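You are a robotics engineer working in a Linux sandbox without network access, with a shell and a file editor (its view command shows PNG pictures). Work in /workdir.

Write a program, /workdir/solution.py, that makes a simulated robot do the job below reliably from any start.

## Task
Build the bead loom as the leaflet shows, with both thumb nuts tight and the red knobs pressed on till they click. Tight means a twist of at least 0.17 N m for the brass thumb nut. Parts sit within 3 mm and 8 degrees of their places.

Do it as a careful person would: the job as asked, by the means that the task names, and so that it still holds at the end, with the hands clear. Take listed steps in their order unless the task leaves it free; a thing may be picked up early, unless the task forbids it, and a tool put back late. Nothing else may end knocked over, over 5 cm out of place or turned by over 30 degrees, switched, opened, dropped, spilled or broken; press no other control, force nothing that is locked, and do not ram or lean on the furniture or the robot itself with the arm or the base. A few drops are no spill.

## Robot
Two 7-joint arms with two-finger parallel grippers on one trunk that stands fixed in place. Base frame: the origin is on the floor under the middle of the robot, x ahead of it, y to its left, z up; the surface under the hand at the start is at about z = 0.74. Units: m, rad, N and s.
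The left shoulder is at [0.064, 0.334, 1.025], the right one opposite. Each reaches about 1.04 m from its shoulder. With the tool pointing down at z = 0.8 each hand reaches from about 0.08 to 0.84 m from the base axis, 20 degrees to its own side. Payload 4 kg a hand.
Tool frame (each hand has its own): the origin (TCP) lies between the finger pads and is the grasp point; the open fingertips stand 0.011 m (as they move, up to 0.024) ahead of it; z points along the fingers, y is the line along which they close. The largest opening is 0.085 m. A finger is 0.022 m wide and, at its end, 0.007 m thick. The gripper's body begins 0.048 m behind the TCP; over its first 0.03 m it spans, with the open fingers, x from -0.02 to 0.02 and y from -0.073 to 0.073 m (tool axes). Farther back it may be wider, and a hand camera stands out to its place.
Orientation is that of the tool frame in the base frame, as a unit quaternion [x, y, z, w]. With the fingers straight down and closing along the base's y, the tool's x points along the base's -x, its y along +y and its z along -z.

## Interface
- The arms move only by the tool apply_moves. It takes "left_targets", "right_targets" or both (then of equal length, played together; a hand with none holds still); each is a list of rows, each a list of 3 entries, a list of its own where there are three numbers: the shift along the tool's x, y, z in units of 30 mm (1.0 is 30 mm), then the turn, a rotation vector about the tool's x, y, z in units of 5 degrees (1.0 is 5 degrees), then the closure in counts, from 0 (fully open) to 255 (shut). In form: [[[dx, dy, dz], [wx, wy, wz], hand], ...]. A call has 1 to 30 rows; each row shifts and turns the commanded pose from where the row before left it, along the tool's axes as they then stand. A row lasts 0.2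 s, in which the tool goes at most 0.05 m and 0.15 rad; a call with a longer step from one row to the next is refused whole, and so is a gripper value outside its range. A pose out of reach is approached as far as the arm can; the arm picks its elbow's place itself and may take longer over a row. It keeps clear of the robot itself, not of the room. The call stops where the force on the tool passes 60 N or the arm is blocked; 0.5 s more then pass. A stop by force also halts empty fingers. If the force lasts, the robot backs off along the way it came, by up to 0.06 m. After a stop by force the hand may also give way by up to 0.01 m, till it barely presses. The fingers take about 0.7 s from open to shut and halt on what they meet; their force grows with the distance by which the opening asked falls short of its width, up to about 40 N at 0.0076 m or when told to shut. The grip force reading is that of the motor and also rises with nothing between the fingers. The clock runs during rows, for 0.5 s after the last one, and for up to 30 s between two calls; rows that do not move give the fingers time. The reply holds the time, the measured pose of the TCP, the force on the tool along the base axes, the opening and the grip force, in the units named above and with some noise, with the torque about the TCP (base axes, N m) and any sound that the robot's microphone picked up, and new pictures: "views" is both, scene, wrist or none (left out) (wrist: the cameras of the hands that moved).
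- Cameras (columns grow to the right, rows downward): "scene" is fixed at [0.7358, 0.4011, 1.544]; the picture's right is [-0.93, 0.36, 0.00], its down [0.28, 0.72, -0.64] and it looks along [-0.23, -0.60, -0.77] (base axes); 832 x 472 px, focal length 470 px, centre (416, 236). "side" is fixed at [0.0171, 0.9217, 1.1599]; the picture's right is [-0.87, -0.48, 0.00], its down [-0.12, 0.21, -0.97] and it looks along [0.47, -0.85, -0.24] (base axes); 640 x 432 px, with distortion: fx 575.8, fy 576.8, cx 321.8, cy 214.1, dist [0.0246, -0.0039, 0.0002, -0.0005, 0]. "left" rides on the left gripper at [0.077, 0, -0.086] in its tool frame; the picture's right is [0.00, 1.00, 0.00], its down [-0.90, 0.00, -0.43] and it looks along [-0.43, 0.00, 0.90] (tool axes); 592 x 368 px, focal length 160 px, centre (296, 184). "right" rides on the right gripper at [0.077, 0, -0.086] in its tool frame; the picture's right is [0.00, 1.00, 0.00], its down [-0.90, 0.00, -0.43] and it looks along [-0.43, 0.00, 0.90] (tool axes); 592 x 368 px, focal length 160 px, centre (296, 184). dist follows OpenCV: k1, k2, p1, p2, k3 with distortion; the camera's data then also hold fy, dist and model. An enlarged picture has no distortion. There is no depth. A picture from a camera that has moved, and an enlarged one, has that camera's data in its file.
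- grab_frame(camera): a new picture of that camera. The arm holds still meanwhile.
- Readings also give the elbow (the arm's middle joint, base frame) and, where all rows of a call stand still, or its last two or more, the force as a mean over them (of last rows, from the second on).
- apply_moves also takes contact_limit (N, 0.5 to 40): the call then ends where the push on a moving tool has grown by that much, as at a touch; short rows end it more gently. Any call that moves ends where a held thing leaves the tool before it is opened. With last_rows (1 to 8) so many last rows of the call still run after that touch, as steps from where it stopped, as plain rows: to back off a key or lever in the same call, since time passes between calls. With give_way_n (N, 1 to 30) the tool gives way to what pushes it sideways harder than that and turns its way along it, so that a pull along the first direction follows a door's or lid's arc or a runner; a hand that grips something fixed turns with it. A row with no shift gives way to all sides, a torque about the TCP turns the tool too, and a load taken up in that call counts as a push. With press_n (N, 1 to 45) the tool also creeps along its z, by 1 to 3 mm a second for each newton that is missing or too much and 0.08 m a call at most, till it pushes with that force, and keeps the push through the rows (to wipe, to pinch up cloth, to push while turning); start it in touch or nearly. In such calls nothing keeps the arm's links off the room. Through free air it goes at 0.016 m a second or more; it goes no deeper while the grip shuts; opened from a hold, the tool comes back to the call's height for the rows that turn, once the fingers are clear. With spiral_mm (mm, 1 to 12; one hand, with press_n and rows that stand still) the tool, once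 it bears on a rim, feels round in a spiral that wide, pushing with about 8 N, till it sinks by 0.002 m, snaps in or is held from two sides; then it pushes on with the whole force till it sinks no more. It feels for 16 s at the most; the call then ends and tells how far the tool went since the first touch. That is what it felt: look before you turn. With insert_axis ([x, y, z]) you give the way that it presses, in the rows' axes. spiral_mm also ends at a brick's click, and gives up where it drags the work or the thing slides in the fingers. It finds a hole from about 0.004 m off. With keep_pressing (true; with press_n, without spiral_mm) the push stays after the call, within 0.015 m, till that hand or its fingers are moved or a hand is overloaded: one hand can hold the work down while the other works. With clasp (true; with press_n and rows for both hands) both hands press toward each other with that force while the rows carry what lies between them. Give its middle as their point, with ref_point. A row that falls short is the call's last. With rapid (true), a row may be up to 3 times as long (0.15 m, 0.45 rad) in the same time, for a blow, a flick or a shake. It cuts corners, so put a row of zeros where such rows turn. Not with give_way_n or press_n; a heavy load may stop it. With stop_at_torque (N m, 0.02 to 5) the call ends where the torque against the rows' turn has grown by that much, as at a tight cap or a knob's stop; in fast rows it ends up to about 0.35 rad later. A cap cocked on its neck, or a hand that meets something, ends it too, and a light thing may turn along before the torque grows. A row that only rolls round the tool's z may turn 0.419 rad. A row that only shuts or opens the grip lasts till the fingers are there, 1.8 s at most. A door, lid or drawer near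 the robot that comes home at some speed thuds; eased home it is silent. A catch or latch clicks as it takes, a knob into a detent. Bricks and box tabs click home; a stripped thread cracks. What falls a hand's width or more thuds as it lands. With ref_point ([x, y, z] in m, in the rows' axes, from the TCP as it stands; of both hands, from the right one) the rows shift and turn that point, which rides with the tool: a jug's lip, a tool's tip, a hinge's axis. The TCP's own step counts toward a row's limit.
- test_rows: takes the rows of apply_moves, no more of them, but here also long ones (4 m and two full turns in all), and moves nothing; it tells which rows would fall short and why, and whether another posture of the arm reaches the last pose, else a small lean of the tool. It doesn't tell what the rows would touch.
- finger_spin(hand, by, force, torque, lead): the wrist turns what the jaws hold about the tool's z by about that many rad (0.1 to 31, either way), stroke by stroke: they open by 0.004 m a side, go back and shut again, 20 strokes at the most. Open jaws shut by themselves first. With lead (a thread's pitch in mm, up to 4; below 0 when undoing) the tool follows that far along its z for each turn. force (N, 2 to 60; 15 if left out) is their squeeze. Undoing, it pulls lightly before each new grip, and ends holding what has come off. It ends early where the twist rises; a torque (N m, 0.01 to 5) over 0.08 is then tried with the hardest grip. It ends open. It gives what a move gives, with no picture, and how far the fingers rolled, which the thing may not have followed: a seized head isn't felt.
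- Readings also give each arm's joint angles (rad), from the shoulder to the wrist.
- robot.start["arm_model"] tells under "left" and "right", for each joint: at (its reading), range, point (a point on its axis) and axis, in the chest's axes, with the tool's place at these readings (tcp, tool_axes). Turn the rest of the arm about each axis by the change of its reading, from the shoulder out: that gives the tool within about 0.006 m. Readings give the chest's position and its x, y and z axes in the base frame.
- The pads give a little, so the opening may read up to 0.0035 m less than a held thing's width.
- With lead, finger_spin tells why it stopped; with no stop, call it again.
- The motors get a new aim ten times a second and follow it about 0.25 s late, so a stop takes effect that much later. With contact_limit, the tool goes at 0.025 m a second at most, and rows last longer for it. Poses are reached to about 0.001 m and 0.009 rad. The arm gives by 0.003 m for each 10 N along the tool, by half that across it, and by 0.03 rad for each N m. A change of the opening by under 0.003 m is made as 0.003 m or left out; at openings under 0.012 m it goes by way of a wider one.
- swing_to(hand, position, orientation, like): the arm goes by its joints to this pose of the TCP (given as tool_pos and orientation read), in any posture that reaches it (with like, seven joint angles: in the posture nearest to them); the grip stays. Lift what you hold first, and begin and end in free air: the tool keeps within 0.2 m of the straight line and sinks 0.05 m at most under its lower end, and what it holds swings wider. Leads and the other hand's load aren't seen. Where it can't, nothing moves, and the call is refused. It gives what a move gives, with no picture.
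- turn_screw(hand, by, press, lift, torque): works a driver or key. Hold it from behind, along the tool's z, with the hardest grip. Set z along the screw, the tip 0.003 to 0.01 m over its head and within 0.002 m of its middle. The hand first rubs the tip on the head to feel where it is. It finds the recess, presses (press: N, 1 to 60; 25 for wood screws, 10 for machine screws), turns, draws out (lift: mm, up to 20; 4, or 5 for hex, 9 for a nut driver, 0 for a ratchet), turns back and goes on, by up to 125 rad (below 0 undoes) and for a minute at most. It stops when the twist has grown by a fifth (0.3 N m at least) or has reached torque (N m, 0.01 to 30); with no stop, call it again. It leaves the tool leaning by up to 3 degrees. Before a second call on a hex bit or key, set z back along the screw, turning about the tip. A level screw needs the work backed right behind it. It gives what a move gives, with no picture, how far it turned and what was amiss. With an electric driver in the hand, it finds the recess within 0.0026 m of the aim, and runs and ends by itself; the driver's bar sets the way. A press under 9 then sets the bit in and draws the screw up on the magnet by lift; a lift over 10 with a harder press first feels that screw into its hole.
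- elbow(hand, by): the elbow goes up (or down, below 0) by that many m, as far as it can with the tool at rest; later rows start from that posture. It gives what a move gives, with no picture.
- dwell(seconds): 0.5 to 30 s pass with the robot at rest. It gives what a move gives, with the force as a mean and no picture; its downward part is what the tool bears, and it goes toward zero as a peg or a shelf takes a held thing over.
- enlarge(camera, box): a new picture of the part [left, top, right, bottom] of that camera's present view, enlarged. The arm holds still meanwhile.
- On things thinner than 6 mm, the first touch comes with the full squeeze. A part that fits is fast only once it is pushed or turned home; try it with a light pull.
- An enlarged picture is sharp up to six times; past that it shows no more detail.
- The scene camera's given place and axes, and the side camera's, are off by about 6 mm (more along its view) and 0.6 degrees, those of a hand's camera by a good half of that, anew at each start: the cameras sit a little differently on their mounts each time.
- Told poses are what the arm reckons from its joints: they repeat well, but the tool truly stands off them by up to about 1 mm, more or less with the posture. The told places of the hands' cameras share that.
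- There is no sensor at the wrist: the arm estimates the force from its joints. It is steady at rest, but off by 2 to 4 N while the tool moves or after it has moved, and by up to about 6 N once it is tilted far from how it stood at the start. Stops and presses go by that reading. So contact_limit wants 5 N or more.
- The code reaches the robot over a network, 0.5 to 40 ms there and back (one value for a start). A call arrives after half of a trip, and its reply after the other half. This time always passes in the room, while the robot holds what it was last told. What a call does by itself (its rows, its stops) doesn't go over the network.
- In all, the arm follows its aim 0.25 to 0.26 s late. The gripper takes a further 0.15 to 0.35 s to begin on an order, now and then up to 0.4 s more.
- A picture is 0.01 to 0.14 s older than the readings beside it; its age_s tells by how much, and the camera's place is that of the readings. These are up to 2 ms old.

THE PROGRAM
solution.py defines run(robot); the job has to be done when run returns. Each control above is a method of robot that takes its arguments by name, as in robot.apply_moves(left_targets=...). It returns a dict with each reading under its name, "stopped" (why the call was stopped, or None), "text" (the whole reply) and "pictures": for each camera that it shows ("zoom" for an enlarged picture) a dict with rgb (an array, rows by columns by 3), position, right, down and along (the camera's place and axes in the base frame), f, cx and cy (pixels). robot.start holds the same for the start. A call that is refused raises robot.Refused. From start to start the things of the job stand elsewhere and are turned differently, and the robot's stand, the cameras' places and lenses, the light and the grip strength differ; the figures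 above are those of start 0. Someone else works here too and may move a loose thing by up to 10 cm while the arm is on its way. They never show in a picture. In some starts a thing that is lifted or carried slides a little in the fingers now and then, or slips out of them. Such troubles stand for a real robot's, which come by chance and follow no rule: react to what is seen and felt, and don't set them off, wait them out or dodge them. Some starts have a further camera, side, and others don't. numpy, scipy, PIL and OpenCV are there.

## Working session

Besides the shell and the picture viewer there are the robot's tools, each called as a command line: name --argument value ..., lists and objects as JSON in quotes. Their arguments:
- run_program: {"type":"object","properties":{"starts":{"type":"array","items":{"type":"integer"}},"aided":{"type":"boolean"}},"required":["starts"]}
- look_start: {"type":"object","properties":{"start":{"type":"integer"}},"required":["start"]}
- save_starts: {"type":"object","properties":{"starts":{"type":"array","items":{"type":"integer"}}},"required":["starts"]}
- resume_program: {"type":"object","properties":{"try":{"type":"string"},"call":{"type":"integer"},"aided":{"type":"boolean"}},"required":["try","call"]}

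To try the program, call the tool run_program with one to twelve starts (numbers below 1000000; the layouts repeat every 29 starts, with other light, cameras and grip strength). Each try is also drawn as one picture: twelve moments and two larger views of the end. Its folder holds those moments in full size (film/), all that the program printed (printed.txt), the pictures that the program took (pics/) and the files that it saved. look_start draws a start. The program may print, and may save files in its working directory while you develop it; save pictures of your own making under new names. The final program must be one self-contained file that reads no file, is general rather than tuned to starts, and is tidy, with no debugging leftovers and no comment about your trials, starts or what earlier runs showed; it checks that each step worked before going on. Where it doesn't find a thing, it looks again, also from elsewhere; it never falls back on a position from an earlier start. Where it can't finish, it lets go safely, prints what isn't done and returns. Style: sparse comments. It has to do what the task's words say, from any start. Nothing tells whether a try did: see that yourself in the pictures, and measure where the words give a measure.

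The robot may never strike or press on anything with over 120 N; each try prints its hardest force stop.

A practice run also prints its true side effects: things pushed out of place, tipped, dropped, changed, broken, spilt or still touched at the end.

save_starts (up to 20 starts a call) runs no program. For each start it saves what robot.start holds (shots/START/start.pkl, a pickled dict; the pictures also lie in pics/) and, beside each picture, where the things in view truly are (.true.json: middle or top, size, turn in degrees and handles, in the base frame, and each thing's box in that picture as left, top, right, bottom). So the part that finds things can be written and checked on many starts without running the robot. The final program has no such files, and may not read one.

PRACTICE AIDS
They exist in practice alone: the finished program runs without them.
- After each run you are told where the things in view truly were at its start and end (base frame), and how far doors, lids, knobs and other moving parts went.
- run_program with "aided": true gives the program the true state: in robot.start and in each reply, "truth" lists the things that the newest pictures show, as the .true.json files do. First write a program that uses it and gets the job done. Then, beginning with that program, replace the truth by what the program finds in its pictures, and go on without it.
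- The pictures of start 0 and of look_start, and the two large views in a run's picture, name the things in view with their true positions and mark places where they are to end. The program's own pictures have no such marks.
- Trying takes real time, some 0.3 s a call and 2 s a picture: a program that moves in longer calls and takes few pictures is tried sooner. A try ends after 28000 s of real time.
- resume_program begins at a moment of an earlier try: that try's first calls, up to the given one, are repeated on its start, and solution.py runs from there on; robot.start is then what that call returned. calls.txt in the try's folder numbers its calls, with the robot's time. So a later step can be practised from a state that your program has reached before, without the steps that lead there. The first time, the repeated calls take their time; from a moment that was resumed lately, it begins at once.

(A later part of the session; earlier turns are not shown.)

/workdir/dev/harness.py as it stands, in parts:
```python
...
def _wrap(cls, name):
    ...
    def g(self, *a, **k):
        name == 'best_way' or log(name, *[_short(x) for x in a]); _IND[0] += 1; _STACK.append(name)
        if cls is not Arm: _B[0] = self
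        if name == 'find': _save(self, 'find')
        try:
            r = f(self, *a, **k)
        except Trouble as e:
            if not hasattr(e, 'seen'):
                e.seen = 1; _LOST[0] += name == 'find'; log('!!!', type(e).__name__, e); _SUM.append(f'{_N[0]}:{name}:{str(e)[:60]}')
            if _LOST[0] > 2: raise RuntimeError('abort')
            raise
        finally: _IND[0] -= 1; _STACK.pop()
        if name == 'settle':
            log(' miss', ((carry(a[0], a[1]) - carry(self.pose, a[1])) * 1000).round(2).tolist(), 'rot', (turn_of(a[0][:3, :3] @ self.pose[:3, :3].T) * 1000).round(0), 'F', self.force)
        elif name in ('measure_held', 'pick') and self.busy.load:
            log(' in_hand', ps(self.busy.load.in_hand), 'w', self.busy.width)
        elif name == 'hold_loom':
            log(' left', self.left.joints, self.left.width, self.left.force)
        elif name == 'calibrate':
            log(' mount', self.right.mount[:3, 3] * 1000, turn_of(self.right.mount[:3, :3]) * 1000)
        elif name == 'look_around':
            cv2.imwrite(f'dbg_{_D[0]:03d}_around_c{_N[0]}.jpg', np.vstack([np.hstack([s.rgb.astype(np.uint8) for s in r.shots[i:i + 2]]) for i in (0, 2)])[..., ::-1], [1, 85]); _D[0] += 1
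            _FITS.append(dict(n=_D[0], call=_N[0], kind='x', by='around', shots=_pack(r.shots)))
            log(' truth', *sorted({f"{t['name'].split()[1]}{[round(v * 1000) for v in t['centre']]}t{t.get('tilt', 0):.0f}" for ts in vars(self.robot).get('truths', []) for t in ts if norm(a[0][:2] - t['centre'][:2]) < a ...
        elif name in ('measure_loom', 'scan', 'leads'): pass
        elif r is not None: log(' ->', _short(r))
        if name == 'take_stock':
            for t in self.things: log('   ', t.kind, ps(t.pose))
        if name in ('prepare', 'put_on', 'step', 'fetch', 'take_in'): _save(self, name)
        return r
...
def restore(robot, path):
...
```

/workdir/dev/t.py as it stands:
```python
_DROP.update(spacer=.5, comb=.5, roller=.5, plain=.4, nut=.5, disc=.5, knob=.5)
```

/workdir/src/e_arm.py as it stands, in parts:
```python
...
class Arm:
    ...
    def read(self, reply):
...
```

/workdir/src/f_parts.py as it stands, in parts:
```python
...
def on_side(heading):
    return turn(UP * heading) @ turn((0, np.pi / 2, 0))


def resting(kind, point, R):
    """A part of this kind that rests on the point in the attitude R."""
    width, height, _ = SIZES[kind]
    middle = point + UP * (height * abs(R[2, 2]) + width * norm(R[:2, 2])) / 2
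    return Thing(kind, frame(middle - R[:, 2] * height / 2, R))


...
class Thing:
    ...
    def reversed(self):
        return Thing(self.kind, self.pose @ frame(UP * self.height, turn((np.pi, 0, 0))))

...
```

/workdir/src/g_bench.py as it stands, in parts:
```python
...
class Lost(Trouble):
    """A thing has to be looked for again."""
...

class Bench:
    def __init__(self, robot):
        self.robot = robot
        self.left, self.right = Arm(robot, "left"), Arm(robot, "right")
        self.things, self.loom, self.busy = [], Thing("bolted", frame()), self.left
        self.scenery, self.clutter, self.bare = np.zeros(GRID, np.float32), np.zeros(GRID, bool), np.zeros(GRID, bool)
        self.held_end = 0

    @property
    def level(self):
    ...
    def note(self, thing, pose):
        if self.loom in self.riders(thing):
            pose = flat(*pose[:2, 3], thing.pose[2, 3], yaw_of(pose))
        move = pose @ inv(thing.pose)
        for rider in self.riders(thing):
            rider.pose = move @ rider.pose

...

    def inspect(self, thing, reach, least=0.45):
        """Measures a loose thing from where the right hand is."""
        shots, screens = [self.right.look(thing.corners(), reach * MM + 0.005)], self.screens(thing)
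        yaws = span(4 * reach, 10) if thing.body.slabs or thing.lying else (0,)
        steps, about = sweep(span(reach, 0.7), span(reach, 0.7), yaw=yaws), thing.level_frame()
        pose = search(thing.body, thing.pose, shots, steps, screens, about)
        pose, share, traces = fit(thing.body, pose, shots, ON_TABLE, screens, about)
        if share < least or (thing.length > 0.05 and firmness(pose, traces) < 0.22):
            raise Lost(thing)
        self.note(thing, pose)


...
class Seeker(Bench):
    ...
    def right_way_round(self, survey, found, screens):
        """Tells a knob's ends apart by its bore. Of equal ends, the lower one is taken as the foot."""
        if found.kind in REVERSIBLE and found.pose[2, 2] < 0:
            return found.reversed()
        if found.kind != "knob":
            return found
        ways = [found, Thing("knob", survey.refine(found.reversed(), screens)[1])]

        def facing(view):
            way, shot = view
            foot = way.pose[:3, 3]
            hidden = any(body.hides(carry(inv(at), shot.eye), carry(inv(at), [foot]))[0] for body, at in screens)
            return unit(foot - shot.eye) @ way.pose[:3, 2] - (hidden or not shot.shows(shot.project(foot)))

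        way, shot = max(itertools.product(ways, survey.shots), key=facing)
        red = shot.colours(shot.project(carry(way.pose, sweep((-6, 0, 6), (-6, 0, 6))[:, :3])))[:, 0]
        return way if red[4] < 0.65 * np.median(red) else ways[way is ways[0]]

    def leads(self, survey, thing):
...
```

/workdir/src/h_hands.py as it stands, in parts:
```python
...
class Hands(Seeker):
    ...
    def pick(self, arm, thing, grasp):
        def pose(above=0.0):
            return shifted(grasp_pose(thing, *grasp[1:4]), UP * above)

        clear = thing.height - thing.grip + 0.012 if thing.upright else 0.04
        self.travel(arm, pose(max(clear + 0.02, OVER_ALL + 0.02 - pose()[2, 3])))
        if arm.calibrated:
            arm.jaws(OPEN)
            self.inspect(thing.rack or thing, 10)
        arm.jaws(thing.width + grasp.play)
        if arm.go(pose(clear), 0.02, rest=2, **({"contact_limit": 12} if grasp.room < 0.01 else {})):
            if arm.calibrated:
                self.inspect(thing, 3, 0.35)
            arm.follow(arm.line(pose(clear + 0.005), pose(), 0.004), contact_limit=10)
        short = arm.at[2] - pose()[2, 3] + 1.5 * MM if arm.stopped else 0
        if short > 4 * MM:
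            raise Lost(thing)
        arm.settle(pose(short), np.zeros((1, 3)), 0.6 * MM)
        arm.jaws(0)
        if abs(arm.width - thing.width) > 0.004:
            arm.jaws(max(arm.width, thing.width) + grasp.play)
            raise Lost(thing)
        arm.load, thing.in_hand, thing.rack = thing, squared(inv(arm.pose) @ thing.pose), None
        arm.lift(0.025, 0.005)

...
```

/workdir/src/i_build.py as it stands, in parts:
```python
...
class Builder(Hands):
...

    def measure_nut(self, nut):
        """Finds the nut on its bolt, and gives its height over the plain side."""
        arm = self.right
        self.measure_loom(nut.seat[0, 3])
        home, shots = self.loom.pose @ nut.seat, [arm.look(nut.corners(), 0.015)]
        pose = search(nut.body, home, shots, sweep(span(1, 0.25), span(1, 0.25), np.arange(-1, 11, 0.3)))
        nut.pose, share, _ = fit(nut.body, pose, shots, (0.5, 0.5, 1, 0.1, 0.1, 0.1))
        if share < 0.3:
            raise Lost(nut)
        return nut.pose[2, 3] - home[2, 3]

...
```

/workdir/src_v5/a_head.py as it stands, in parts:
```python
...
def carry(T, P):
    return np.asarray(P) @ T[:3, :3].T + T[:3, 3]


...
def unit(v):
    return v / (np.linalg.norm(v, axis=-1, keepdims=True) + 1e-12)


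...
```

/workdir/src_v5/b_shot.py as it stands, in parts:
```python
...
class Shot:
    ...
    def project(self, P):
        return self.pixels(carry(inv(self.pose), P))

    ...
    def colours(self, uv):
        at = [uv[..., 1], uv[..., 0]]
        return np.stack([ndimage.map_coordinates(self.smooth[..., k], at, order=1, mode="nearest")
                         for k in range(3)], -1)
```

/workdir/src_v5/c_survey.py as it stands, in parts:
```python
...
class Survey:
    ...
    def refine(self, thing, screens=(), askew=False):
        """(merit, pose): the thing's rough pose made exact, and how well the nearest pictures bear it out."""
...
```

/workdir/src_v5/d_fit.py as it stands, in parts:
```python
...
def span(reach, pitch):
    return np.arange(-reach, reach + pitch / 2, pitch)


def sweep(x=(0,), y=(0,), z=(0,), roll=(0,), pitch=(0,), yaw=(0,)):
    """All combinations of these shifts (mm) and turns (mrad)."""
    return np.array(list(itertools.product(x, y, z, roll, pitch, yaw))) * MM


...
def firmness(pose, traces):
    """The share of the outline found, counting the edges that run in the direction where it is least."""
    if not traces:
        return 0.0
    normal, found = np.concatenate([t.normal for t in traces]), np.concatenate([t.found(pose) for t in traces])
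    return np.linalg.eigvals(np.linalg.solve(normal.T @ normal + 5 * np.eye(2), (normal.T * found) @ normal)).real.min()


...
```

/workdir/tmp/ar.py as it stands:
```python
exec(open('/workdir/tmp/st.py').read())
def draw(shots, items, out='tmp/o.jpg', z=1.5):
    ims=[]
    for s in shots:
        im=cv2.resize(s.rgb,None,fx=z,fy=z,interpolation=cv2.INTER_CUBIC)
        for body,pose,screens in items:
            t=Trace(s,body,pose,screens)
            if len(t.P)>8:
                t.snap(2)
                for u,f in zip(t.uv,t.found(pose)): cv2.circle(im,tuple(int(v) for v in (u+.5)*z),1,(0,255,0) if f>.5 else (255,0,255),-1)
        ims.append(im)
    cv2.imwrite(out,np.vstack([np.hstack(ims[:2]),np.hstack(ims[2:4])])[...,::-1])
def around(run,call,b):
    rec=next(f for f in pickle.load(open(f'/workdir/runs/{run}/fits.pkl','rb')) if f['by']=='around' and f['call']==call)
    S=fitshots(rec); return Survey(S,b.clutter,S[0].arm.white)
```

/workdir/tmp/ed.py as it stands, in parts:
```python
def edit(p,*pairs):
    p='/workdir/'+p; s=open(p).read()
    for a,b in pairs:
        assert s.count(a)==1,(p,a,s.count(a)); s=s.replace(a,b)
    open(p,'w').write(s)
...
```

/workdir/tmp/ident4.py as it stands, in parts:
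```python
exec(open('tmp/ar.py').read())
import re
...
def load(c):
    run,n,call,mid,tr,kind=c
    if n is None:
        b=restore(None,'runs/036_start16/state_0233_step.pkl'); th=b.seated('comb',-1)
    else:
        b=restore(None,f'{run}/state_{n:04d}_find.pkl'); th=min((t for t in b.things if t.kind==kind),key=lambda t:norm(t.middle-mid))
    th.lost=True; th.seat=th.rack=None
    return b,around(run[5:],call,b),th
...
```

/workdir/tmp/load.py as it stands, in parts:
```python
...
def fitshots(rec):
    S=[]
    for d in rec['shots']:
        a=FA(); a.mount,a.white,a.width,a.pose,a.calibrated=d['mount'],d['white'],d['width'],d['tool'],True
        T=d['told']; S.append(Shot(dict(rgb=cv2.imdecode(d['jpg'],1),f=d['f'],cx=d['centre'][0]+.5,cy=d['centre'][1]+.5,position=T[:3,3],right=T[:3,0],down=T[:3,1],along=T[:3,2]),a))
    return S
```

View /workdir/tmp/o.jpg

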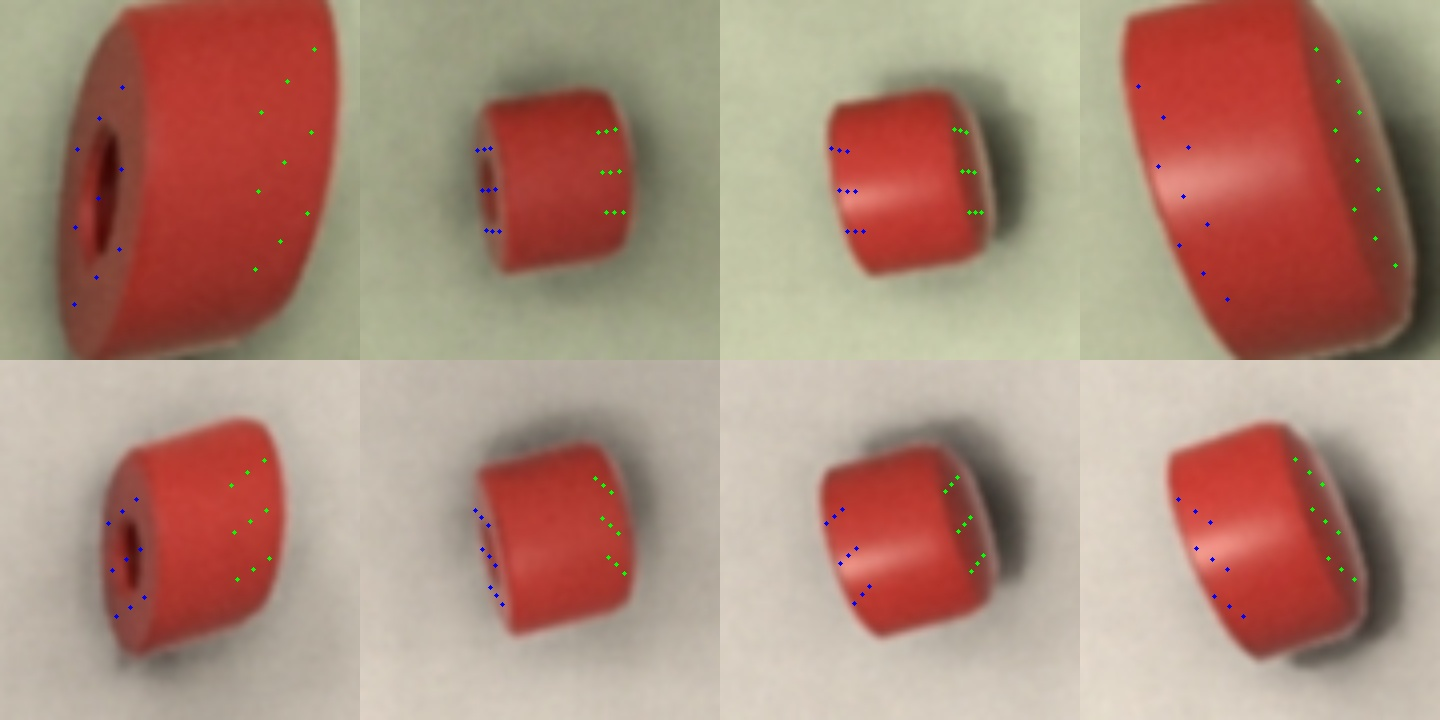

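```bash
cd /workdir && cat > tmp/e1.py <<'E'
exec(open('/workdir/tmp/ed.py').read())
edit('src/g_bench.py',
('''class Bench:
''','''def shows_bore(shot, foot):
    """Whether the end of a knob at that pose has a dark hole in its middle."""
    middle, face = (shot.colours(shot.project(carry(foot, sweep(span(r, r / 3), span(r, r / 3))[:, :3])))[:, 0]
                    for r in (2.4, 7.5))
    return middle.min() < 0.6 * np.median(face)


class Bench:
'''),
('''        red = shot.colours(shot.project(carry(way.pose, sweep((-6, 0, 6), (-6, 0, 6))[:, :3])))[:, 0]
        return way if red[4] < 0.65 * np.median(red) else ways[way is ways[0]]
''','''        return way if shows_bore(shot, way.pose) else ways[way is ways[0]]
'''),
('def inspect(self, thing, reach, least=0.45):','def inspect(self, thing, reach):'),
('''        if share < least or (thing.length > 0.05 and firmness(pose, traces) < 0.22):
            raise Lost(thing)
        self.note(thing, pose)
''','''        if share < 0.35 or (thing.length > 0.05 and firmness(pose, traces) < 0.22):
            raise Lost(thing)
        self.note(thing, pose)
        if thing.kind == "knob" and thing.upright and shows_bore(shots[0], thing.reversed().pose):
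            raise Lost(thing, "is upside down")
'''))
edit('src/h_hands.py',('self.inspect(thing, 3, 0.35)','self.inspect(thing, 3)'))
E
python3 tmp/e1.py; cat > tmp/q.py <<'E'
exec(open('tmp/ar.py').read())
def ratio(shot,foot):
    middle, face = (shot.colours(shot.project(carry(foot, sweep(span(r, r / 3), span(r, r / 3))[:, :3])))[:, 0] for r in (2.4, 7.5)); return round(float(middle.min()/np.median(face)),2)
b=restore(None,'runs/039_start13/state_0855_take_in.pkl')
for call,mid,ax in ((872,(.560,.271),(-.86,.51)),(922,(.449,.159),(-.92,.4))):
    sv=around('039_start13',call,b); f=resting('knob',np.append(mid,b.level),on_side(np.arctan2(ax[1],ax[0]))); f.pose=sv.refine(f)[1]
    ways=[f,Thing('knob',sv.refine(f.reversed())[1])]
    print([(i,round(float(unit(w.pose[:3,3]-s.eye)@w.pose[:3,2]),2),ratio(s,w.pose)) for s in sv.shots for i,w in enumerate(ways) if unit(w.pose[:3,3]-s.eye)@w.pose[:3,2]>0])
S=collections.defaultdict(list)
for f in sorted(glob.glob('runs/03[069]_*/fits.pkl')):
    try: F=pickle.load(open(f,'rb'))
    except Exception: continue
    print(f[5:-9],[ratio(fitshots(r)[0],Thing('knob',r['pose']).reversed().pose) for r in F if r['by']=='inspect' and r['kind']=='knob' and r['share']>.35 and r['pose'][2,2]>.7],end='; ')
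    for r in F:
        if r['by'] in('inspect','measure_loom','measure_nut'): S[r['by'],r['kind']].append(round(float(r['share']),2))
print()
for k,v in S.items(): print(k,len(v),sorted(v)[:22])
E
python3 tmp/q.py
```

```text
[(1, 0.33, 0.52), (1, 0.16, 0.83), (0, 0.14, 0.96), (0, 0.21, 0.9)]
[(1, 0.33, 0.62), (1, 0.11, 0.93), (0, 0.2, 0.94), (0, 0.21, 0.96)]
030_start10 [0.96, 0.89, 0.99, 0.94]; 030_start17 [0.98, 0.9, 0.98, 0.95]; 030_start18 [0.98, 0.93, 0.99, 0.98, 0.93, 0.97, 0.96]; 030_start19 []; 030_start20 [0.98, 0.95, 0.98, 0.91]; 030_start21 []; 030_start23 [0.98, 0.94, 0.97, 0.9]; 030_start27 [0.98, 0.97, 0.99, 0.97]; 030_start4 [0.99, 0.97, 1.0, 0.9]; 030_start7 [0.98, 0.96, 0.96, 0.92]; 030_start9 [0.98, 0.97, 0.97, 0.98]; 036_start11 [0.97, 0.92, 0.96, 0.92]; 036_start12 [0.96, 0.93, 0.97, 0.97, 0.98, 0.98]; 036_start13 [0.96, 0.96, 0.99, 0.92]; 036_start14 [0.98, 0.97, 0.92, 0.98, 0.99]; 036_start15 [1.0, 0.92, 0.98, 0.96]; 036_start16 []; 036_start24 [0.97, 0.95, 0.99, 0.97]; 036_start25 [0.98, 0.98, 0.98, 0.94]; 036_start3 [0.96, 0.94, 0.99, 0.98]; 036_start6 []; 039_start0 []; 039_start1 []; 039_start13 [0.99, 0.96, 0.99, 0.95, 0.16, 0.28, 0.18, 0.28, 1.07, 1.01]; 039_start16 [0.96, 0.92, 0.98, 0.97, 0.99, 1.0]; 039_start22 []; 039_start26 [0.98, 0.96, 0.95, 0.92, 0.97, 0.96]; 039_start6 []; 039_start8 [1.04, 0.99, 0.98, 0.9]; 
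('inspect', 'rack') 169 [0.66, 0.69, 0.76, 0.8, 0.81, 0.82, 0.83, 0.86, 0.87, 0.87, 0.87, 0.88, 0.88, 0.89, 0.89, 0.9, 0.9, 0.91, 0.91, 0.91, 0.91, 0.92]
('inspect', 'spacer') 142 [0.6, 0.67, 0.7, 0.7, 0.71, 0.73, 0.74, 0.74, 0.75, 0.76, 0.76, 0.76, 0.77, 0.77, 0.77, 0.77, 0.77, 0.78, 0.78, 0.79, 0.8, 0.8]
('measure_loom', 'bolted') 223 [0.25, 0.79, 0.79, 0.87, 0.93, 0.93, 0.94, 0.95, 0.95, 0.95, 0.96, 0.96, 0.96, 0.97, 0.97, 0.97, 0.97, 0.98, 0.98, 0.98, 0.98, 0.98]
('inspect', 'comb') 56 [0.68, 0.68, 0.69, 0.69, 0.71, 0.71, 0.72, 0.73, 0.73, 0.74, 0.75, 0.75, 0.75, 0.75, 0.75, 0.75, 0.76, 0.76, 0.76, 0.77, 0.77, 0.77]
('inspect', 'roller') 73 [0.66, 0.67, 0.74, 0.75, 0.75, 0.75, 0.75, 0.76, 0.77, 0.77, 0.77, 0.77, 0.77, 0.78, 0.78, 0.79, 0.79, 0.79, 0.79, 0.8, 0.8, 0.81]
('inspect', 'plain') 62 [0.2, 0.27, 0.9, 0.9, 0.9, 0.94, 0.94, 0.94, 0.95, 0.95, 0.95, 0.95, 0.95, 0.95, 0.95, 0.96, 0.96, 0.96, 0.97, 0.97, 0.97, 0.97]
('inspect', 'nut') 128 [0.29, 0.44, 0.44, 0.44, 0.47, 0.47, 0.49, 0.52, 0.52, 0.53, 0.54, 0.56, 0.56, 0.56, 0.57, 0.57, 0.58, 0.58, 0.59, 0.61, 0.61, 0.61]
('measure_loom', 'plain') 514 [0.1, 0.14, 0.15, 0.15, 0.23, 0.26, 0.27, 0.27, 0.29, 0.29, 0.31, 0.32, 0.35, 0.37, 0.37, 0.48, 0.49, 0.49, 0.49, 0.51, 0.52, 0.52]
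('measure_nut', 'nut') 365 [0.79, 0.8, 0.81, 0.81, 0.81, 0.82, 0.82, 0.82, 0.82, 0.82, 0.82, 0.82, 0.82, 0.82, 0.83, 0.83, 0.83, 0.84, 0.84, 0.84, 0.84, 0.84]
('inspect', 'disc') 98 [0.01, 0.06, 0.39, 0.52, 0.57, 0.59, 0.62, 0.66, 0.66, 0.68, 0.7, 0.71, 0.73, 0.74, 0.74, 0.76, 0.76, 0.76, 0.76, 0.77, 0.77, 0.77]
('inspect', 'knob') 119 [0.0, 0.0, 0.01, 0.57, 0.58, 0.59, 0.6, 0.6, 0.6, 0.61, 0.61, 0.61, 0.62, 0.62, 0.63, 0.63, 0.66, 0.69, 0.69, 0.71, 0.71, 0.72]
```

```bash
cd /workdir && sed -i 's/middle.min() < 0.6 \* np.median(face)/middle.min() < 0.75 * np.median(face)/' src/g_bench.py && ./mk.sh dev/t.py
```

```text
(no output)
```

run_program --starts '[60,61,63,65,67,68,70,77,86]' --aided true

```text
start 60: the program ran to its end; ended at 1830 s after 1077 calls; force stops 0; side effects: none; picture: runs/043_start60/film.png
truly, at the start (base frame, m): bolted loom side middle [0.471, 0.076, 0.801], turned -171.0 degrees; plain loom side middle [0.635, -0.272, 0.746], turned -91.0 degrees; oak spacer tube middle [0.597, -0.021, 0.8], turned -80.0 degrees; spring comb middle [0.54, -0.031, 0.8], turned -80.0 degrees; warp roller middle [0.482, -0.041, 0.812], turned -80.0 degrees; black ratchet disc middle [0.746, 0.07, 0.744], turned -87.0 degrees; oak spacer tube middle [0.635, -0.459, 0.8], turned -93.0 degrees; spring comb middle [0.577, -0.456, 0.8], turned -93.0 degrees; warp roller middle [0.519, -0.453, 0.812], turned -93.0 degrees; black ratchet disc middle [0.738, -0.45, 0.744], turned 170.0 degrees; brass thumb nut middle [0.666, -0.105, 0.745], turned -143.0 degrees; red roller knob middle [0.736, -0.086, 0.75], turned 165.0 degrees; brass thumb nut middle [0.47, -0.2, 0.745], turned 42.0 degrees; red roller knob middle [0.795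, -0.518, 0.75], turned 126.0 degrees; long divider middle [0.632, 0.58, 0.76], turned -90.0 degrees; teal cord reel middle [0.487, 0.37, 0.757], turned -90.0 degrees
truly, at the end (base frame, m): bolted loom side middle [0.466, 0.066, 0.801], turned -176.0 degrees; plain loom side middle [0.467, 0.066, 0.838], turned -176.0 degrees; oak spacer tube middle [0.504, 0.081, 0.792], turned -85.0 degrees; spring comb middle [0.541, 0.058, 0.792], turned -116.0 degrees; warp roller middle [0.357, 0.063, 0.804], turned -133.0 degrees; black ratchet disc middle [0.358, 0.063, 0.848], turned -74.0 degrees; oak spacer tube middle [0.428, 0.075, 0.792], turned -93.0 degrees; spring comb middle [0.393, 0.047, 0.792], turned 74.0 degrees; warp roller middle [0.575, 0.08, 0.804], turned -62.0 degrees; black ratchet disc middle [0.575, 0.08, 0.848], turned -81.0 degrees; brass thumb nut middle [0.503, 0.081, 0.849], turned -167.0 degrees; red roller knob middle [0.357, 0.063, 0.864], turned 169.0 degrees; brass thumb nut middle [0.428, 0.075, 0.849], turned 6.0 degrees; red roller knob middle [0.575, 0.08, 0.864], turned 133.0 degrees; gold barrel bead middle [0.554, -0.586, 0.749], turned -110.0 degrees; white pot lid middle [0.397, 0.395, 0.745], turned -90.0 degrees
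real 3314 s; ['143:line_up:the comb slipped out of the fingers', '229:find:the comb was not found', '420:inspect:the plain side is not where it was', '716:line_up:the thumb nut slipped out of the fingers']

start 61: the program ran to its end; ended at 1749 s after 1007 calls; force stops 0; side effects: none; picture: runs/043_start61/film.png
truly, at the start (base frame, m): bolted loom side middle [0.481, -0.276, 0.801], turned 69.0 degrees; plain loom side middle [0.662, -0.283, 0.746], turned -88.0 degrees; oak spacer tube middle [0.717, -0.085, 0.8], turned -95.0 degrees; spring comb middle [0.659, -0.08, 0.8], turned -95.0 degrees; warp roller middle [0.602, -0.075, 0.812], turned -95.0 degrees; black ratchet disc middle [0.507, -0.003, 0.744], turned 166.0 degrees; oak spacer tube middle [0.729, -0.492, 0.8], turned -105.0 degrees; spring comb middle [0.673, -0.477, 0.8], turned -105.0 degrees; warp roller middle [0.617, -0.462, 0.812], turned -105.0 degrees; black ratchet disc middle [0.745, -0.388, 0.744], turned -150.0 degrees; brass thumb nut middle [0.617, 0.05, 0.745], turned 119.0 degrees; red roller knob middle [0.369, -0.178, 0.75], turned -169.0 degrees; brass thumb nut middle [0.544, -0.47, 0.745], turned 71.0 degrees; red roller knob middle [0.449, -0.495, 0.75], turned -59.0 degrees; long divider middle [0.632, 0.53, 0.76], turned -90.0 degrees; teal cord reel middle [0.487, 0.32, 0.757], turned -90.0 degrees
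truly, at the end (base frame, m): bolted loom side middle [0.479, -0.276, 0.801], turned 66.0 degrees; plain loom side middle [0.479, -0.277, 0.838], turned 66.0 degrees; oak spacer tube middle [0.506, -0.247, 0.792], turned 46.0 degrees; spring comb middle [0.496, -0.203, 0.792], turned -87.0 degrees; warp roller middle [0.439, -0.378, 0.804], turned 171.0 degrees; black ratchet disc middle [0.439, -0.378, 0.848], turned -171.0 degrees; oak spacer tube middle [0.474, -0.317, 0.792], turned -108.0 degrees; spring comb middle [0.436, -0.338, 0.792], turned -87.0 degrees; warp roller middle [0.528, -0.179, 0.804], turned -31.0 degrees; black ratchet disc middle [0.528, -0.179, 0.848], turned -146.0 degrees; brass thumb nut middle [0.505, -0.247, 0.849], turned 84.0 degrees; red roller knob middle [0.439, -0.378, 0.864], turned -169.0 degrees; brass thumb nut middle [0.475, -0.316, 0.849], turned 51.0 degrees; red roller knob middle [0.528, -0.179, 0.864], turned -52.0 degrees; gold barrel bead middle [0.554, -0.636, 0.749], turned -110.0 degrees; silver ribbed spacer middle [0.554, -0.68, 0.748], turned -73.0 degrees
real 3076 s; ['68:line_up:the spacer slipped out of the fingers', '234:line_up:the comb slipped out of the fingers', '264:line_up:the roller slipped out of the fingers', '425:line_up:the thumb nut slipped out of the fingers', '822:line_up:the ratchet disc slipped out of the fingers', '852:line_up:the ratchet disc slipped out of the fingers']

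start 63: the program ran to its end; ended at 1810 s after 993 calls; force stops 0; side effects: none; picture: runs/043_start63/film.png
truly, at the start (base frame, m): bolted loom side middle [0.415, -0.287, 0.801], turned -73.0 degrees; plain loom side middle [0.684, -0.272, 0.746], turned -82.0 degrees; oak spacer tube middle [0.609, -0.037, 0.8], turned -79.0 degrees; spring comb middle [0.552, -0.048, 0.8], turned -79.0 degrees; warp roller middle [0.495, -0.059, 0.812], turned -79.0 degrees; black ratchet disc middle [0.72, -0.09, 0.744], turned 36.0 degrees; oak spacer tube middle [0.679, -0.486, 0.8], turned -93.0 degrees; spring comb middle [0.621, -0.483, 0.8], turned -93.0 degrees; warp roller middle [0.563, -0.479, 0.812], turned -93.0 degrees; black ratchet disc middle [0.843, -0.523, 0.744], turned -49.0 degrees; brass thumb nut middle [0.787, 0.027, 0.745], turned 19.0 degrees; red roller knob middle [0.428, -0.015, 0.75], turned 131.0 degrees; brass thumb nut middle [0.658, -0.567, 0.745], turned -110.0 degrees; red roller knob middle [0.519, -0.347, 0.75], turned 176.0 degrees; long divider middle [0.632, 0.53, 0.76], turned -90.0 degrees; teal cord reel middle [0.487, 0.32, 0.757], turned -90.0 degrees
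truly, at the end (base frame, m): bolted loom side middle [0.402, -0.288, 0.801], turned -81.0 degrees; plain loom side middle [0.402, -0.288, 0.838], turned -81.0 degrees; oak spacer tube middle [0.396, -0.327, 0.792], turned -86.0 degrees; spring comb middle [0.427, -0.36, 0.792], turned -122.0 degrees; warp roller middle [0.413, -0.397, 0.804], turned -123.0 degrees; black ratchet disc middle [0.381, -0.181, 0.848], turned 66.0 degrees; oak spacer tube middle [0.384, -0.253, 0.792], turned -98.0 degrees; spring comb middle [0.404, -0.213, 0.792], turned -42.0 degrees; warp roller middle [0.38, -0.181, 0.804], turned -111.0 degrees; black ratchet disc middle [0.761, -0.392, 0.744], turned 69.0 degrees; brass thumb nut middle [0.396, -0.328, 0.849], turned -3.0 degrees; red roller knob middle [0.428, -0.015, 0.75], turned 131.0 degrees; brass thumb nut middle [0.384, -0.253, 0.849], turned -143.0 degrees; red roller knob middle [0.519, -0.347, 0.75], turned 176.0 degrees; gold barrel bead middle [0.554, -0.636, 0.749], turned -110.0 degrees; silver ribbed spacer middle [0.554, -0.68, 0.748], turned -73.0 degrees
Stopped: the ratchet disc cannot be picked up. Not done: ratchet disc, knob, knob
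real 3157 s; ['220:line_up:the roller slipped out of the fingers', '793:pick:the ratchet disc slipped out of the fingers', '854:set_down:the ratchet disc slipped out of the fingers', '871:fetch:the ratchet disc cannot be picked up', '888:fetch:the ratchet disc cannot be picked up', '905:fetch:the ratchet disc cannot be picked up', '922:fetch:the ratchet disc cannot be picked up', '939:fetch:the ratchet disc cannot be picked up', '956:fetch:the ratchet disc cannot be picked up', '973:fetch:the ratchet disc cannot be picked up', '990:fetch:the ratchet disc cannot be picked up']

start 65: the program ran to its end; ended at 1690 s after 746 calls; force stops 0; side effects: none; picture: runs/043_start65/film.png
truly, at the start (base frame, m): bolted loom side middle [0.462, -0.214, 0.801], turned -51.0 degrees; plain loom side middle [0.673, -0.167, 0.746], turned 97.0 degrees; oak spacer tube middle [0.705, 0.036, 0.8], turned -93.0 degrees; spring comb middle [0.647, 0.039, 0.8], turned -93.0 degrees; warp roller middle [0.589, 0.042, 0.812], turned -93.0 degrees; black ratchet disc middle [0.433, -0.035, 0.744], turned -38.0 degrees; oak spacer tube middle [0.688, -0.373, 0.8], turned -89.0 degrees; spring comb middle [0.63, -0.374, 0.8], turned -89.0 degrees; warp roller middle [0.572, -0.375, 0.812], turned -89.0 degrees; black ratchet disc middle [0.814, -0.427, 0.744], turned -147.0 degrees; brass thumb nut middle [0.818, 0.161, 0.745], turned 159.0 degrees; red roller knob middle [0.459, 0.089, 0.75], turned -58.0 degrees; brass thumb nut middle [0.422, -0.435, 0.745], turned 177.0 degrees; red roller knob middle [0.674, -0.44, 0.75], turned 81.0 degrees; gold barrel bead middle [0.554, -0.536, 0.749], turned -110.0 degrees; silver ribbed spacer middle [0.554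, -0.58, 0.748], turned -73.0 degrees
truly, at the end (base frame, m): bolted loom side middle [0.463, -0.213, 0.801], turned -49.0 degrees; plain loom side middle [0.435, -0.233, 0.769], turned -50.0 degrees; oak spacer tube middle [0.43, -0.192, 0.792], turned -97.0 degrees; spring comb middle [0.522, -0.26, 0.792], turned -100.0 degrees; warp roller middle [0.531, -0.3, 0.804], turned -39.0 degrees; black ratchet disc middle [0.433, -0.035, 0.744], turned -38.0 degrees; oak spacer tube middle [0.479, -0.25, 0.792], turned -21.0 degrees; spring comb middle [0.425, -0.148, 0.792], turned -6.0 degrees; warp roller middle [0.389, -0.134, 0.804], turned -92.0 degrees; black ratchet disc middle [0.814, -0.427, 0.744], turned -147.0 degrees; brass thumb nut middle [0.818, 0.161, 0.745], turned 159.0 degrees; red roller knob middle [0.459, 0.089, 0.75], turned -58.0 degrees; brass thumb nut middle [0.422, -0.435, 0.745], turned 177.0 degrees; red roller knob middle [0.674, -0.44, 0.75], turned 81.0 degrees; white pot lid middle [0.397, 0.445, 0.745], turned -90.0 degrees; teal cord reel middle [0.487, 0.42, 0.757], turned -90.0 degrees
RuntimeError: abort
real 2876 s; ['68:line_up:the spacer slipped out of the fingers', '164:line_up:the spacer slipped out of the fingers', '233:settle:the spacer slipped out of the fingers', '424:pick:the plain side slipped out of the fingers', '463:line_up:the plain side slipped out of the fingers', '542:find:the plain side was not found', '612:find:the plain side was not found', '652:scan:the arm fell short of a pose', '746:find:the plain side was not found']

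start 67: the program ran to its end; ended at 1624 s after 1015 calls; force stops 0; side effects: none; picture: runs/043_start67/film.png
truly, at the start (base frame, m): bolted loom side middle [0.504, -0.264, 0.801], turned 174.0 degrees; plain loom side middle [0.698, -0.185, 0.746], turned 89.0 degrees; oak spacer tube middle [0.674, 0.052, 0.8], turned -61.0 degrees; spring comb middle [0.623, 0.024, 0.8], turned -61.0 degrees; warp roller middle [0.573, -0.004, 0.812], turned -61.0 degrees; black ratchet disc middle [0.717, 0.121, 0.744], turned -2.0 degrees; oak spacer tube middle [0.723, -0.376, 0.8], turned -82.0 degrees; spring comb middle [0.666, -0.385, 0.8], turned -82.0 degrees; warp roller middle [0.609, -0.393, 0.812], turned -82.0 degrees; black ratchet disc middle [0.855, -0.479, 0.744], turned -85.0 degrees; brass thumb nut middle [0.398, -0.064, 0.745], turned 44.0 degrees; red roller knob middle [0.553, -0.129, 0.75], turned 92.0 degrees; brass thumb nut middle [0.504, -0.393, 0.745], turned -8.0 degrees; red roller knob middle [0.615, -0.138, 0.75], turned 130.0 degrees; crystal barrel middle [0.554, -0.624, 0.754], turned -77.0 degrees; silver ribbed spacer middle [0.554, -0.58, 0.748], turned -73.0 degrees
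truly, at the end (base frame, m): bolted loom side middle [0.509, -0.255, 0.801], turned 173.0 degrees; plain loom side middle [0.51, -0.255, 0.838], turned 173.0 degrees; oak spacer tube middle [0.549, -0.248, 0.792], turned -63.0 degrees; spring comb middle [0.434, -0.26, 0.792], turned -59.0 degrees; warp roller middle [0.402, -0.236, 0.804], turned -112.0 degrees; black ratchet disc middle [0.618, -0.264, 0.848], turned 7.0 degrees; oak spacer tube middle [0.473, -0.238, 0.792], turned 11.0 degrees; spring comb middle [0.581, -0.278, 0.792], turned -98.0 degrees; warp roller middle [0.618, -0.264, 0.804], turned -78.0 degrees; black ratchet disc middle [0.402, -0.236, 0.848], turned -30.0 degrees; brass thumb nut middle [0.548, -0.248, 0.849], turned 23.0 degrees; red roller knob middle [0.402, -0.236, 0.864], turned 102.0 degrees; brass thumb nut middle [0.472, -0.239, 0.849], turned -27.0 degrees; red roller knob middle [0.618, -0.264, 0.864], turned 126.0 degrees; white pot lid middle [0.397, 0.445, 0.745], turned -90.0 degrees; teal cord reel middle [0.487, 0.42, 0.757], turned -90.0 degrees
real 2595 s; ['68:line_up:the spacer slipped out of the fingers', '600:line_up:the thumb nut slipped out of the fingers', '917:settle:the knob slipped out of the fingers', '961:line_up:the knob slipped out of the fingers']

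start 68: the program ran to its end; ended at 2135 s after 1227 calls; force stops 0; side effects: none; picture: runs/043_start68/film.png
truly, at the start (base frame, m): bolted loom side middle [0.438, -0.179, 0.801], turned 163.0 degrees; plain loom side middle [0.682, -0.249, 0.746], turned -88.0 degrees; oak spacer tube middle [0.677, 0.085, 0.8], turned -79.0 degrees; spring comb middle [0.62, 0.074, 0.8], turned -79.0 degrees; warp roller middle [0.563, 0.064, 0.812], turned -79.0 degrees; black ratchet disc middle [0.509, -0.016, 0.744], turned 59.0 degrees; oak spacer tube middle [0.589, -0.333, 0.8], turned -84.0 degrees; spring comb middle [0.531, -0.339, 0.8], turned -84.0 degrees; warp roller middle [0.473, -0.345, 0.812], turned -84.0 degrees; black ratchet disc middle [0.593, -0.446, 0.744], turned 163.0 degrees; brass thumb nut middle [0.803, 0.072, 0.745], turned -40.0 degrees; red roller knob middle [0.624, 0.184, 0.75], turned -15.0 degrees; brass thumb nut middle [0.658, -0.423, 0.745], turned -45.0 degrees; red roller knob middle [0.679, -0.548, 0.75], turned 179.0 degrees; crystal barrel middle [0.554, -0.624, 0.754], turned -77.0 degrees; silver ribbed spacer middle [0.554, -0.58, 0.748], turned -73.0 degrees
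truly, at the end (base frame, m): bolted loom side middle [0.439, -0.184, 0.801], turned 159.0 degrees; plain loom side middle [0.439, -0.184, 0.838], turned 159.0 degrees; oak spacer tube middle [0.408, -0.159, 0.792], turned -88.0 degrees; spring comb middle [0.502, -0.224, 0.792], turned -145.0 degrees; warp roller middle [0.542, -0.219, 0.804], turned -97.0 degrees; black ratchet disc middle [0.543, -0.219, 0.848], turned 57.0 degrees; oak spacer tube middle [0.479, -0.186, 0.792], turned -78.0 degrees; spring comb middle [0.364, -0.17, 0.792], turned 65.0 degrees; warp roller middle [0.339, -0.139, 0.804], turned -118.0 degrees; black ratchet disc middle [0.339, -0.14, 0.848], turned -154.0 degrees; brass thumb nut middle [0.408, -0.159, 0.849], turned -85.0 degrees; red roller knob middle [0.542, -0.219, 0.864], turned -39.0 degrees; brass thumb nut middle [0.478, -0.186, 0.849], turned 168.0 degrees; red roller knob middle [0.339, -0.139, 0.864], turned 170.0 degrees; white pot lid middle [0.397, 0.445, 0.745], turned -90.0 degrees; teal cord reel middle [0.487, 0.42, 0.757], turned -90.0 degrees
real 3705 s; ['67:line_up:the spacer slipped out of the fingers', '156:line_up:the comb slipped out of the fingers', '400:line_up:the plain side slipped out of the fingers', '472:line_up:the thumb nut slipped out of the fingers', '495:inspect:the thumb nut is not where it was', '749:set_down:the thumb nut slipped out of the fingers', '1133:line_up:the knob slipped out of the fingers']

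start 70: the program ran to its end; ended at 1753 s after 1028 calls; force stops 0; side effects: none; picture: runs/043_start70/film.png
truly, at the start (base frame, m): bolted loom side middle [0.563, -0.227, 0.801], turned -87.0 degrees; plain loom side middle [0.652, -0.211, 0.746], turned 88.0 degrees; oak spacer tube middle [0.657, 0.024, 0.8], turned -95.0 degrees; spring comb middle [0.599, 0.029, 0.8], turned -95.0 degrees; warp roller middle [0.542, 0.034, 0.812], turned -95.0 degrees; black ratchet disc middle [0.423, -0.119, 0.744], turned -50.0 degrees; oak spacer tube middle [0.717, -0.402, 0.8], turned -81.0 degrees; spring comb middle [0.66, -0.411, 0.8], turned -81.0 degrees; warp roller middle [0.602, -0.419, 0.812], turned -81.0 degrees; black ratchet disc middle [0.721, -0.55, 0.744], turned -155.0 degrees; brass thumb nut middle [0.62, 0.105, 0.745], turned 100.0 degrees; red roller knob middle [0.798, 0.071, 0.75], turned -127.0 degrees; brass thumb nut middle [0.606, -0.488, 0.745], turned 58.0 degrees; red roller knob middle [0.443, -0.268, 0.75], turned -163.0 degrees; gold barrel bead middle [0.554, -0.586, 0.749], turned -110.0 degrees; silver ribbed spacer middle [0.6, -0.586, 0.748], turned -81.0 degrees
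truly, at the end (base frame, m): bolted loom side middle [0.559, -0.228, 0.801], turned -91.0 degrees; plain loom side middle [0.558, -0.228, 0.838], turned -91.0 degrees; oak spacer tube middle [0.546, -0.266, 0.792], turned 149.0 degrees; spring comb middle [0.571, -0.303, 0.792], turned -137.0 degrees; warp roller middle [0.552, -0.337, 0.804], turned 141.0 degrees; black ratchet disc middle [0.552, -0.337, 0.848], turned -44.0 degrees; oak spacer tube middle [0.547, -0.19, 0.792], turned -78.0 degrees; spring comb middle [0.574, -0.154, 0.792], turned -45.0 degrees; warp roller middle [0.556, -0.119, 0.804], turned -116.0 degrees; black ratchet disc middle [0.556, -0.118, 0.848], turned -160.0 degrees; brass thumb nut middle [0.547, -0.19, 0.849], turned 80.0 degrees; red roller knob middle [0.552, -0.337, 0.864], turned 170.0 degrees; brass thumb nut middle [0.546, -0.266, 0.849], turned 79.0 degrees; red roller knob middle [0.556, -0.119, 0.864], turned -165.0 degrees; gold barrel bead middle [0.554, -0.586, 0.749], turned -110.0 degrees; white pot lid middle [0.397, 0.395, 0.745], turned -90.0 degrees
real 3056 s; ['78:settle:the spacer slipped out of the fingers', '107:line_up:the spacer slipped out of the fingers', '291:line_up:the roller slipped out of the fingers', '324:line_up:the roller slipped out of the fingers', '425:pick:the thumb nut slipped out of the fingers', '452:pick:the thumb nut slipped out of the fingers', '488:line_up:the thumb nut slipped out of the fingers']

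start 77: the program ran to its end; ended at 2046 s after 1142 calls; force stops 0; side effects: none; picture: runs/043_start77/film.png
truly, at the start (base frame, m): bolted loom side middle [0.485, -0.163, 0.801], turned -12.0 degrees; plain loom side middle [0.687, -0.118, 0.746], turned -91.0 degrees; oak spacer tube middle [0.57, 0.0, 0.8], turned -102.0 degrees; spring comb middle [0.514, 0.012, 0.8], turned -102.0 degrees; warp roller middle [0.457, 0.024, 0.812], turned -102.0 degrees; black ratchet disc middle [0.597, 0.102, 0.744], turned -151.0 degrees; oak spacer tube middle [0.569, -0.432, 0.8], turned -100.0 degrees; spring comb middle [0.512, -0.423, 0.8], turned -100.0 degrees; warp roller middle [0.455, -0.413, 0.812], turned -100.0 degrees; black ratchet disc middle [0.834, -0.442, 0.744], turned -61.0 degrees; brass thumb nut middle [0.61, 0.161, 0.745], turned 156.0 degrees; red roller knob middle [0.664, -0.288, 0.75], turned -44.0 degrees; brass thumb nut middle [0.389, -0.253, 0.745], turned -33.0 degrees; red roller knob middle [0.548, -0.29, 0.75], turned 167.0 degrees; oak parts rack middle [0.514, 0.012, 0.758], turned -102.0 degrees; oak parts rack middle [0.512, -0.423, 0.758], turned -100.0 degrees
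truly, at the end (base frame, m): bolted loom side middle [0.481, -0.184, 0.801], turned -22.0 degrees; plain loom side middle [0.481, -0.184, 0.838], turned -22.0 degrees; oak spacer tube middle [0.511, -0.21, 0.792], turned -112.0 degrees; spring comb middle [0.418, -0.143, 0.792], turned -7.0 degrees; warp roller middle [0.581, -0.23, 0.804], turned 54.0 degrees; black ratchet disc middle [0.378, -0.147, 0.848], turned -151.0 degrees; oak spacer tube middle [0.442, -0.18, 0.792], turned -112.0 degrees; spring comb middle [0.555, -0.199, 0.792], turned 18.0 degrees; warp roller middle [0.378, -0.147, 0.804], turned -86.0 degrees; black ratchet disc middle [0.581, -0.23, 0.848], turned 178.0 degrees; brass thumb nut middle [0.441, -0.181, 0.849], turned 123.0 degrees; red roller knob middle [0.378, -0.147, 0.864], turned -42.0 degrees; brass thumb nut middle [0.512, -0.209, 0.849], turned -57.0 degrees; red roller knob middle [0.581, -0.23, 0.864], turned 161.0 degrees; white pot lid middle [0.397, 0.445, 0.745], turned -90.0 degrees; teal cord reel middle [0.487, 0.42, 0.757], turned -90.0 degrees
real 3394 s; ['133:line_up:the comb slipped out of the fingers', '162:line_up:the comb slipped out of the fingers', '313:line_up:the roller slipped out of the fingers', '336:inspect:the roller is not where it was', '512:pick:the thumb nut slipped out of the fingers', '987:pick:the ratchet disc slipped out of the fingers', '1077:pick:the knob slipped out of the fingers']

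start 86: the program ran to its end; ended at 374 s after 273 calls; force stops 0; side effects: none; picture: runs/043_start86/film.png
truly, at the start (base frame, m): bolted loom side middle [0.59, -0.138, 0.801], turned 106.0 degrees; plain loom side middle [0.773, -0.11, 0.746], turned 95.0 degrees; oak spacer tube middle [0.731, 0.084, 0.8], turned -92.0 degrees; spring comb middle [0.673, 0.086, 0.8], turned -92.0 degrees; warp roller middle [0.615, 0.089, 0.812], turned -92.0 degrees; black ratchet disc middle [0.717, 0.185, 0.744], turned 20.0 degrees; oak spacer tube middle [0.668, -0.369, 0.8], turned -104.0 degrees; spring comb middle [0.612, -0.354, 0.8], turned -104.0 degrees; warp roller middle [0.556, -0.34, 0.812], turned -104.0 degrees; black ratchet disc middle [0.737, -0.297, 0.744], turned 89.0 degrees; brass thumb nut middle [0.574, 0.191, 0.745], turned 176.0 degrees; red roller knob middle [0.81, 0.079, 0.75], turned -26.0 degrees; brass thumb nut middle [0.736, -0.368, 0.745], turned -168.0 degrees; red roller knob middle [0.857, -0.433, 0.75], turned -46.0 degrees; white pot lid middle [0.497, 0.495, 0.745], turned -90.0 degrees; teal cord reel middle [0.587, 0.47, 0.757], turned -90.0 degrees
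truly, at the end (base frame, m): bolted loom side middle [0.59, -0.135, 0.801], turned 106.0 degrees; plain loom side middle [0.773, -0.11, 0.746], turned 95.0 degrees; oak spacer tube middle [0.731, 0.084, 0.8], turned -92.0 degrees; spring comb middle [0.673, 0.086, 0.8], turned -92.0 degrees; warp roller middle [0.615, 0.089, 0.812], turned -92.0 degrees; black ratchet disc middle [0.717, 0.185, 0.744], turned 20.0 degrees; oak spacer tube middle [0.611, -0.168, 0.792], turned -103.0 degrees; spring comb middle [0.612, -0.354, 0.8], turned -104.0 degrees; warp roller middle [0.556, -0.34, 0.812], turned -104.0 degrees; black ratchet disc middle [0.737, -0.297, 0.744], turned 89.0 degrees; brass thumb nut middle [0.574, 0.191, 0.745], turned 176.0 degrees; red roller knob middle [0.81, 0.079, 0.75], turned -26.0 degrees; brass thumb nut middle [0.736, -0.368, 0.745], turned -168.0 degrees; red roller knob middle [0.857, -0.433, 0.75], turned -46.0 degrees; white pot lid middle [0.497, 0.495, 0.745], turned -90.0 degrees; white pot lid middle [0.497, 0.415, 0.745], turned -90.0 degrees
RuntimeError: abort
real 587 s; ['87:fetch:the spacer cannot be picked up', '149:find:the rack was not found', '211:find:the rack was not found', '273:find:the rack was not found']
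```

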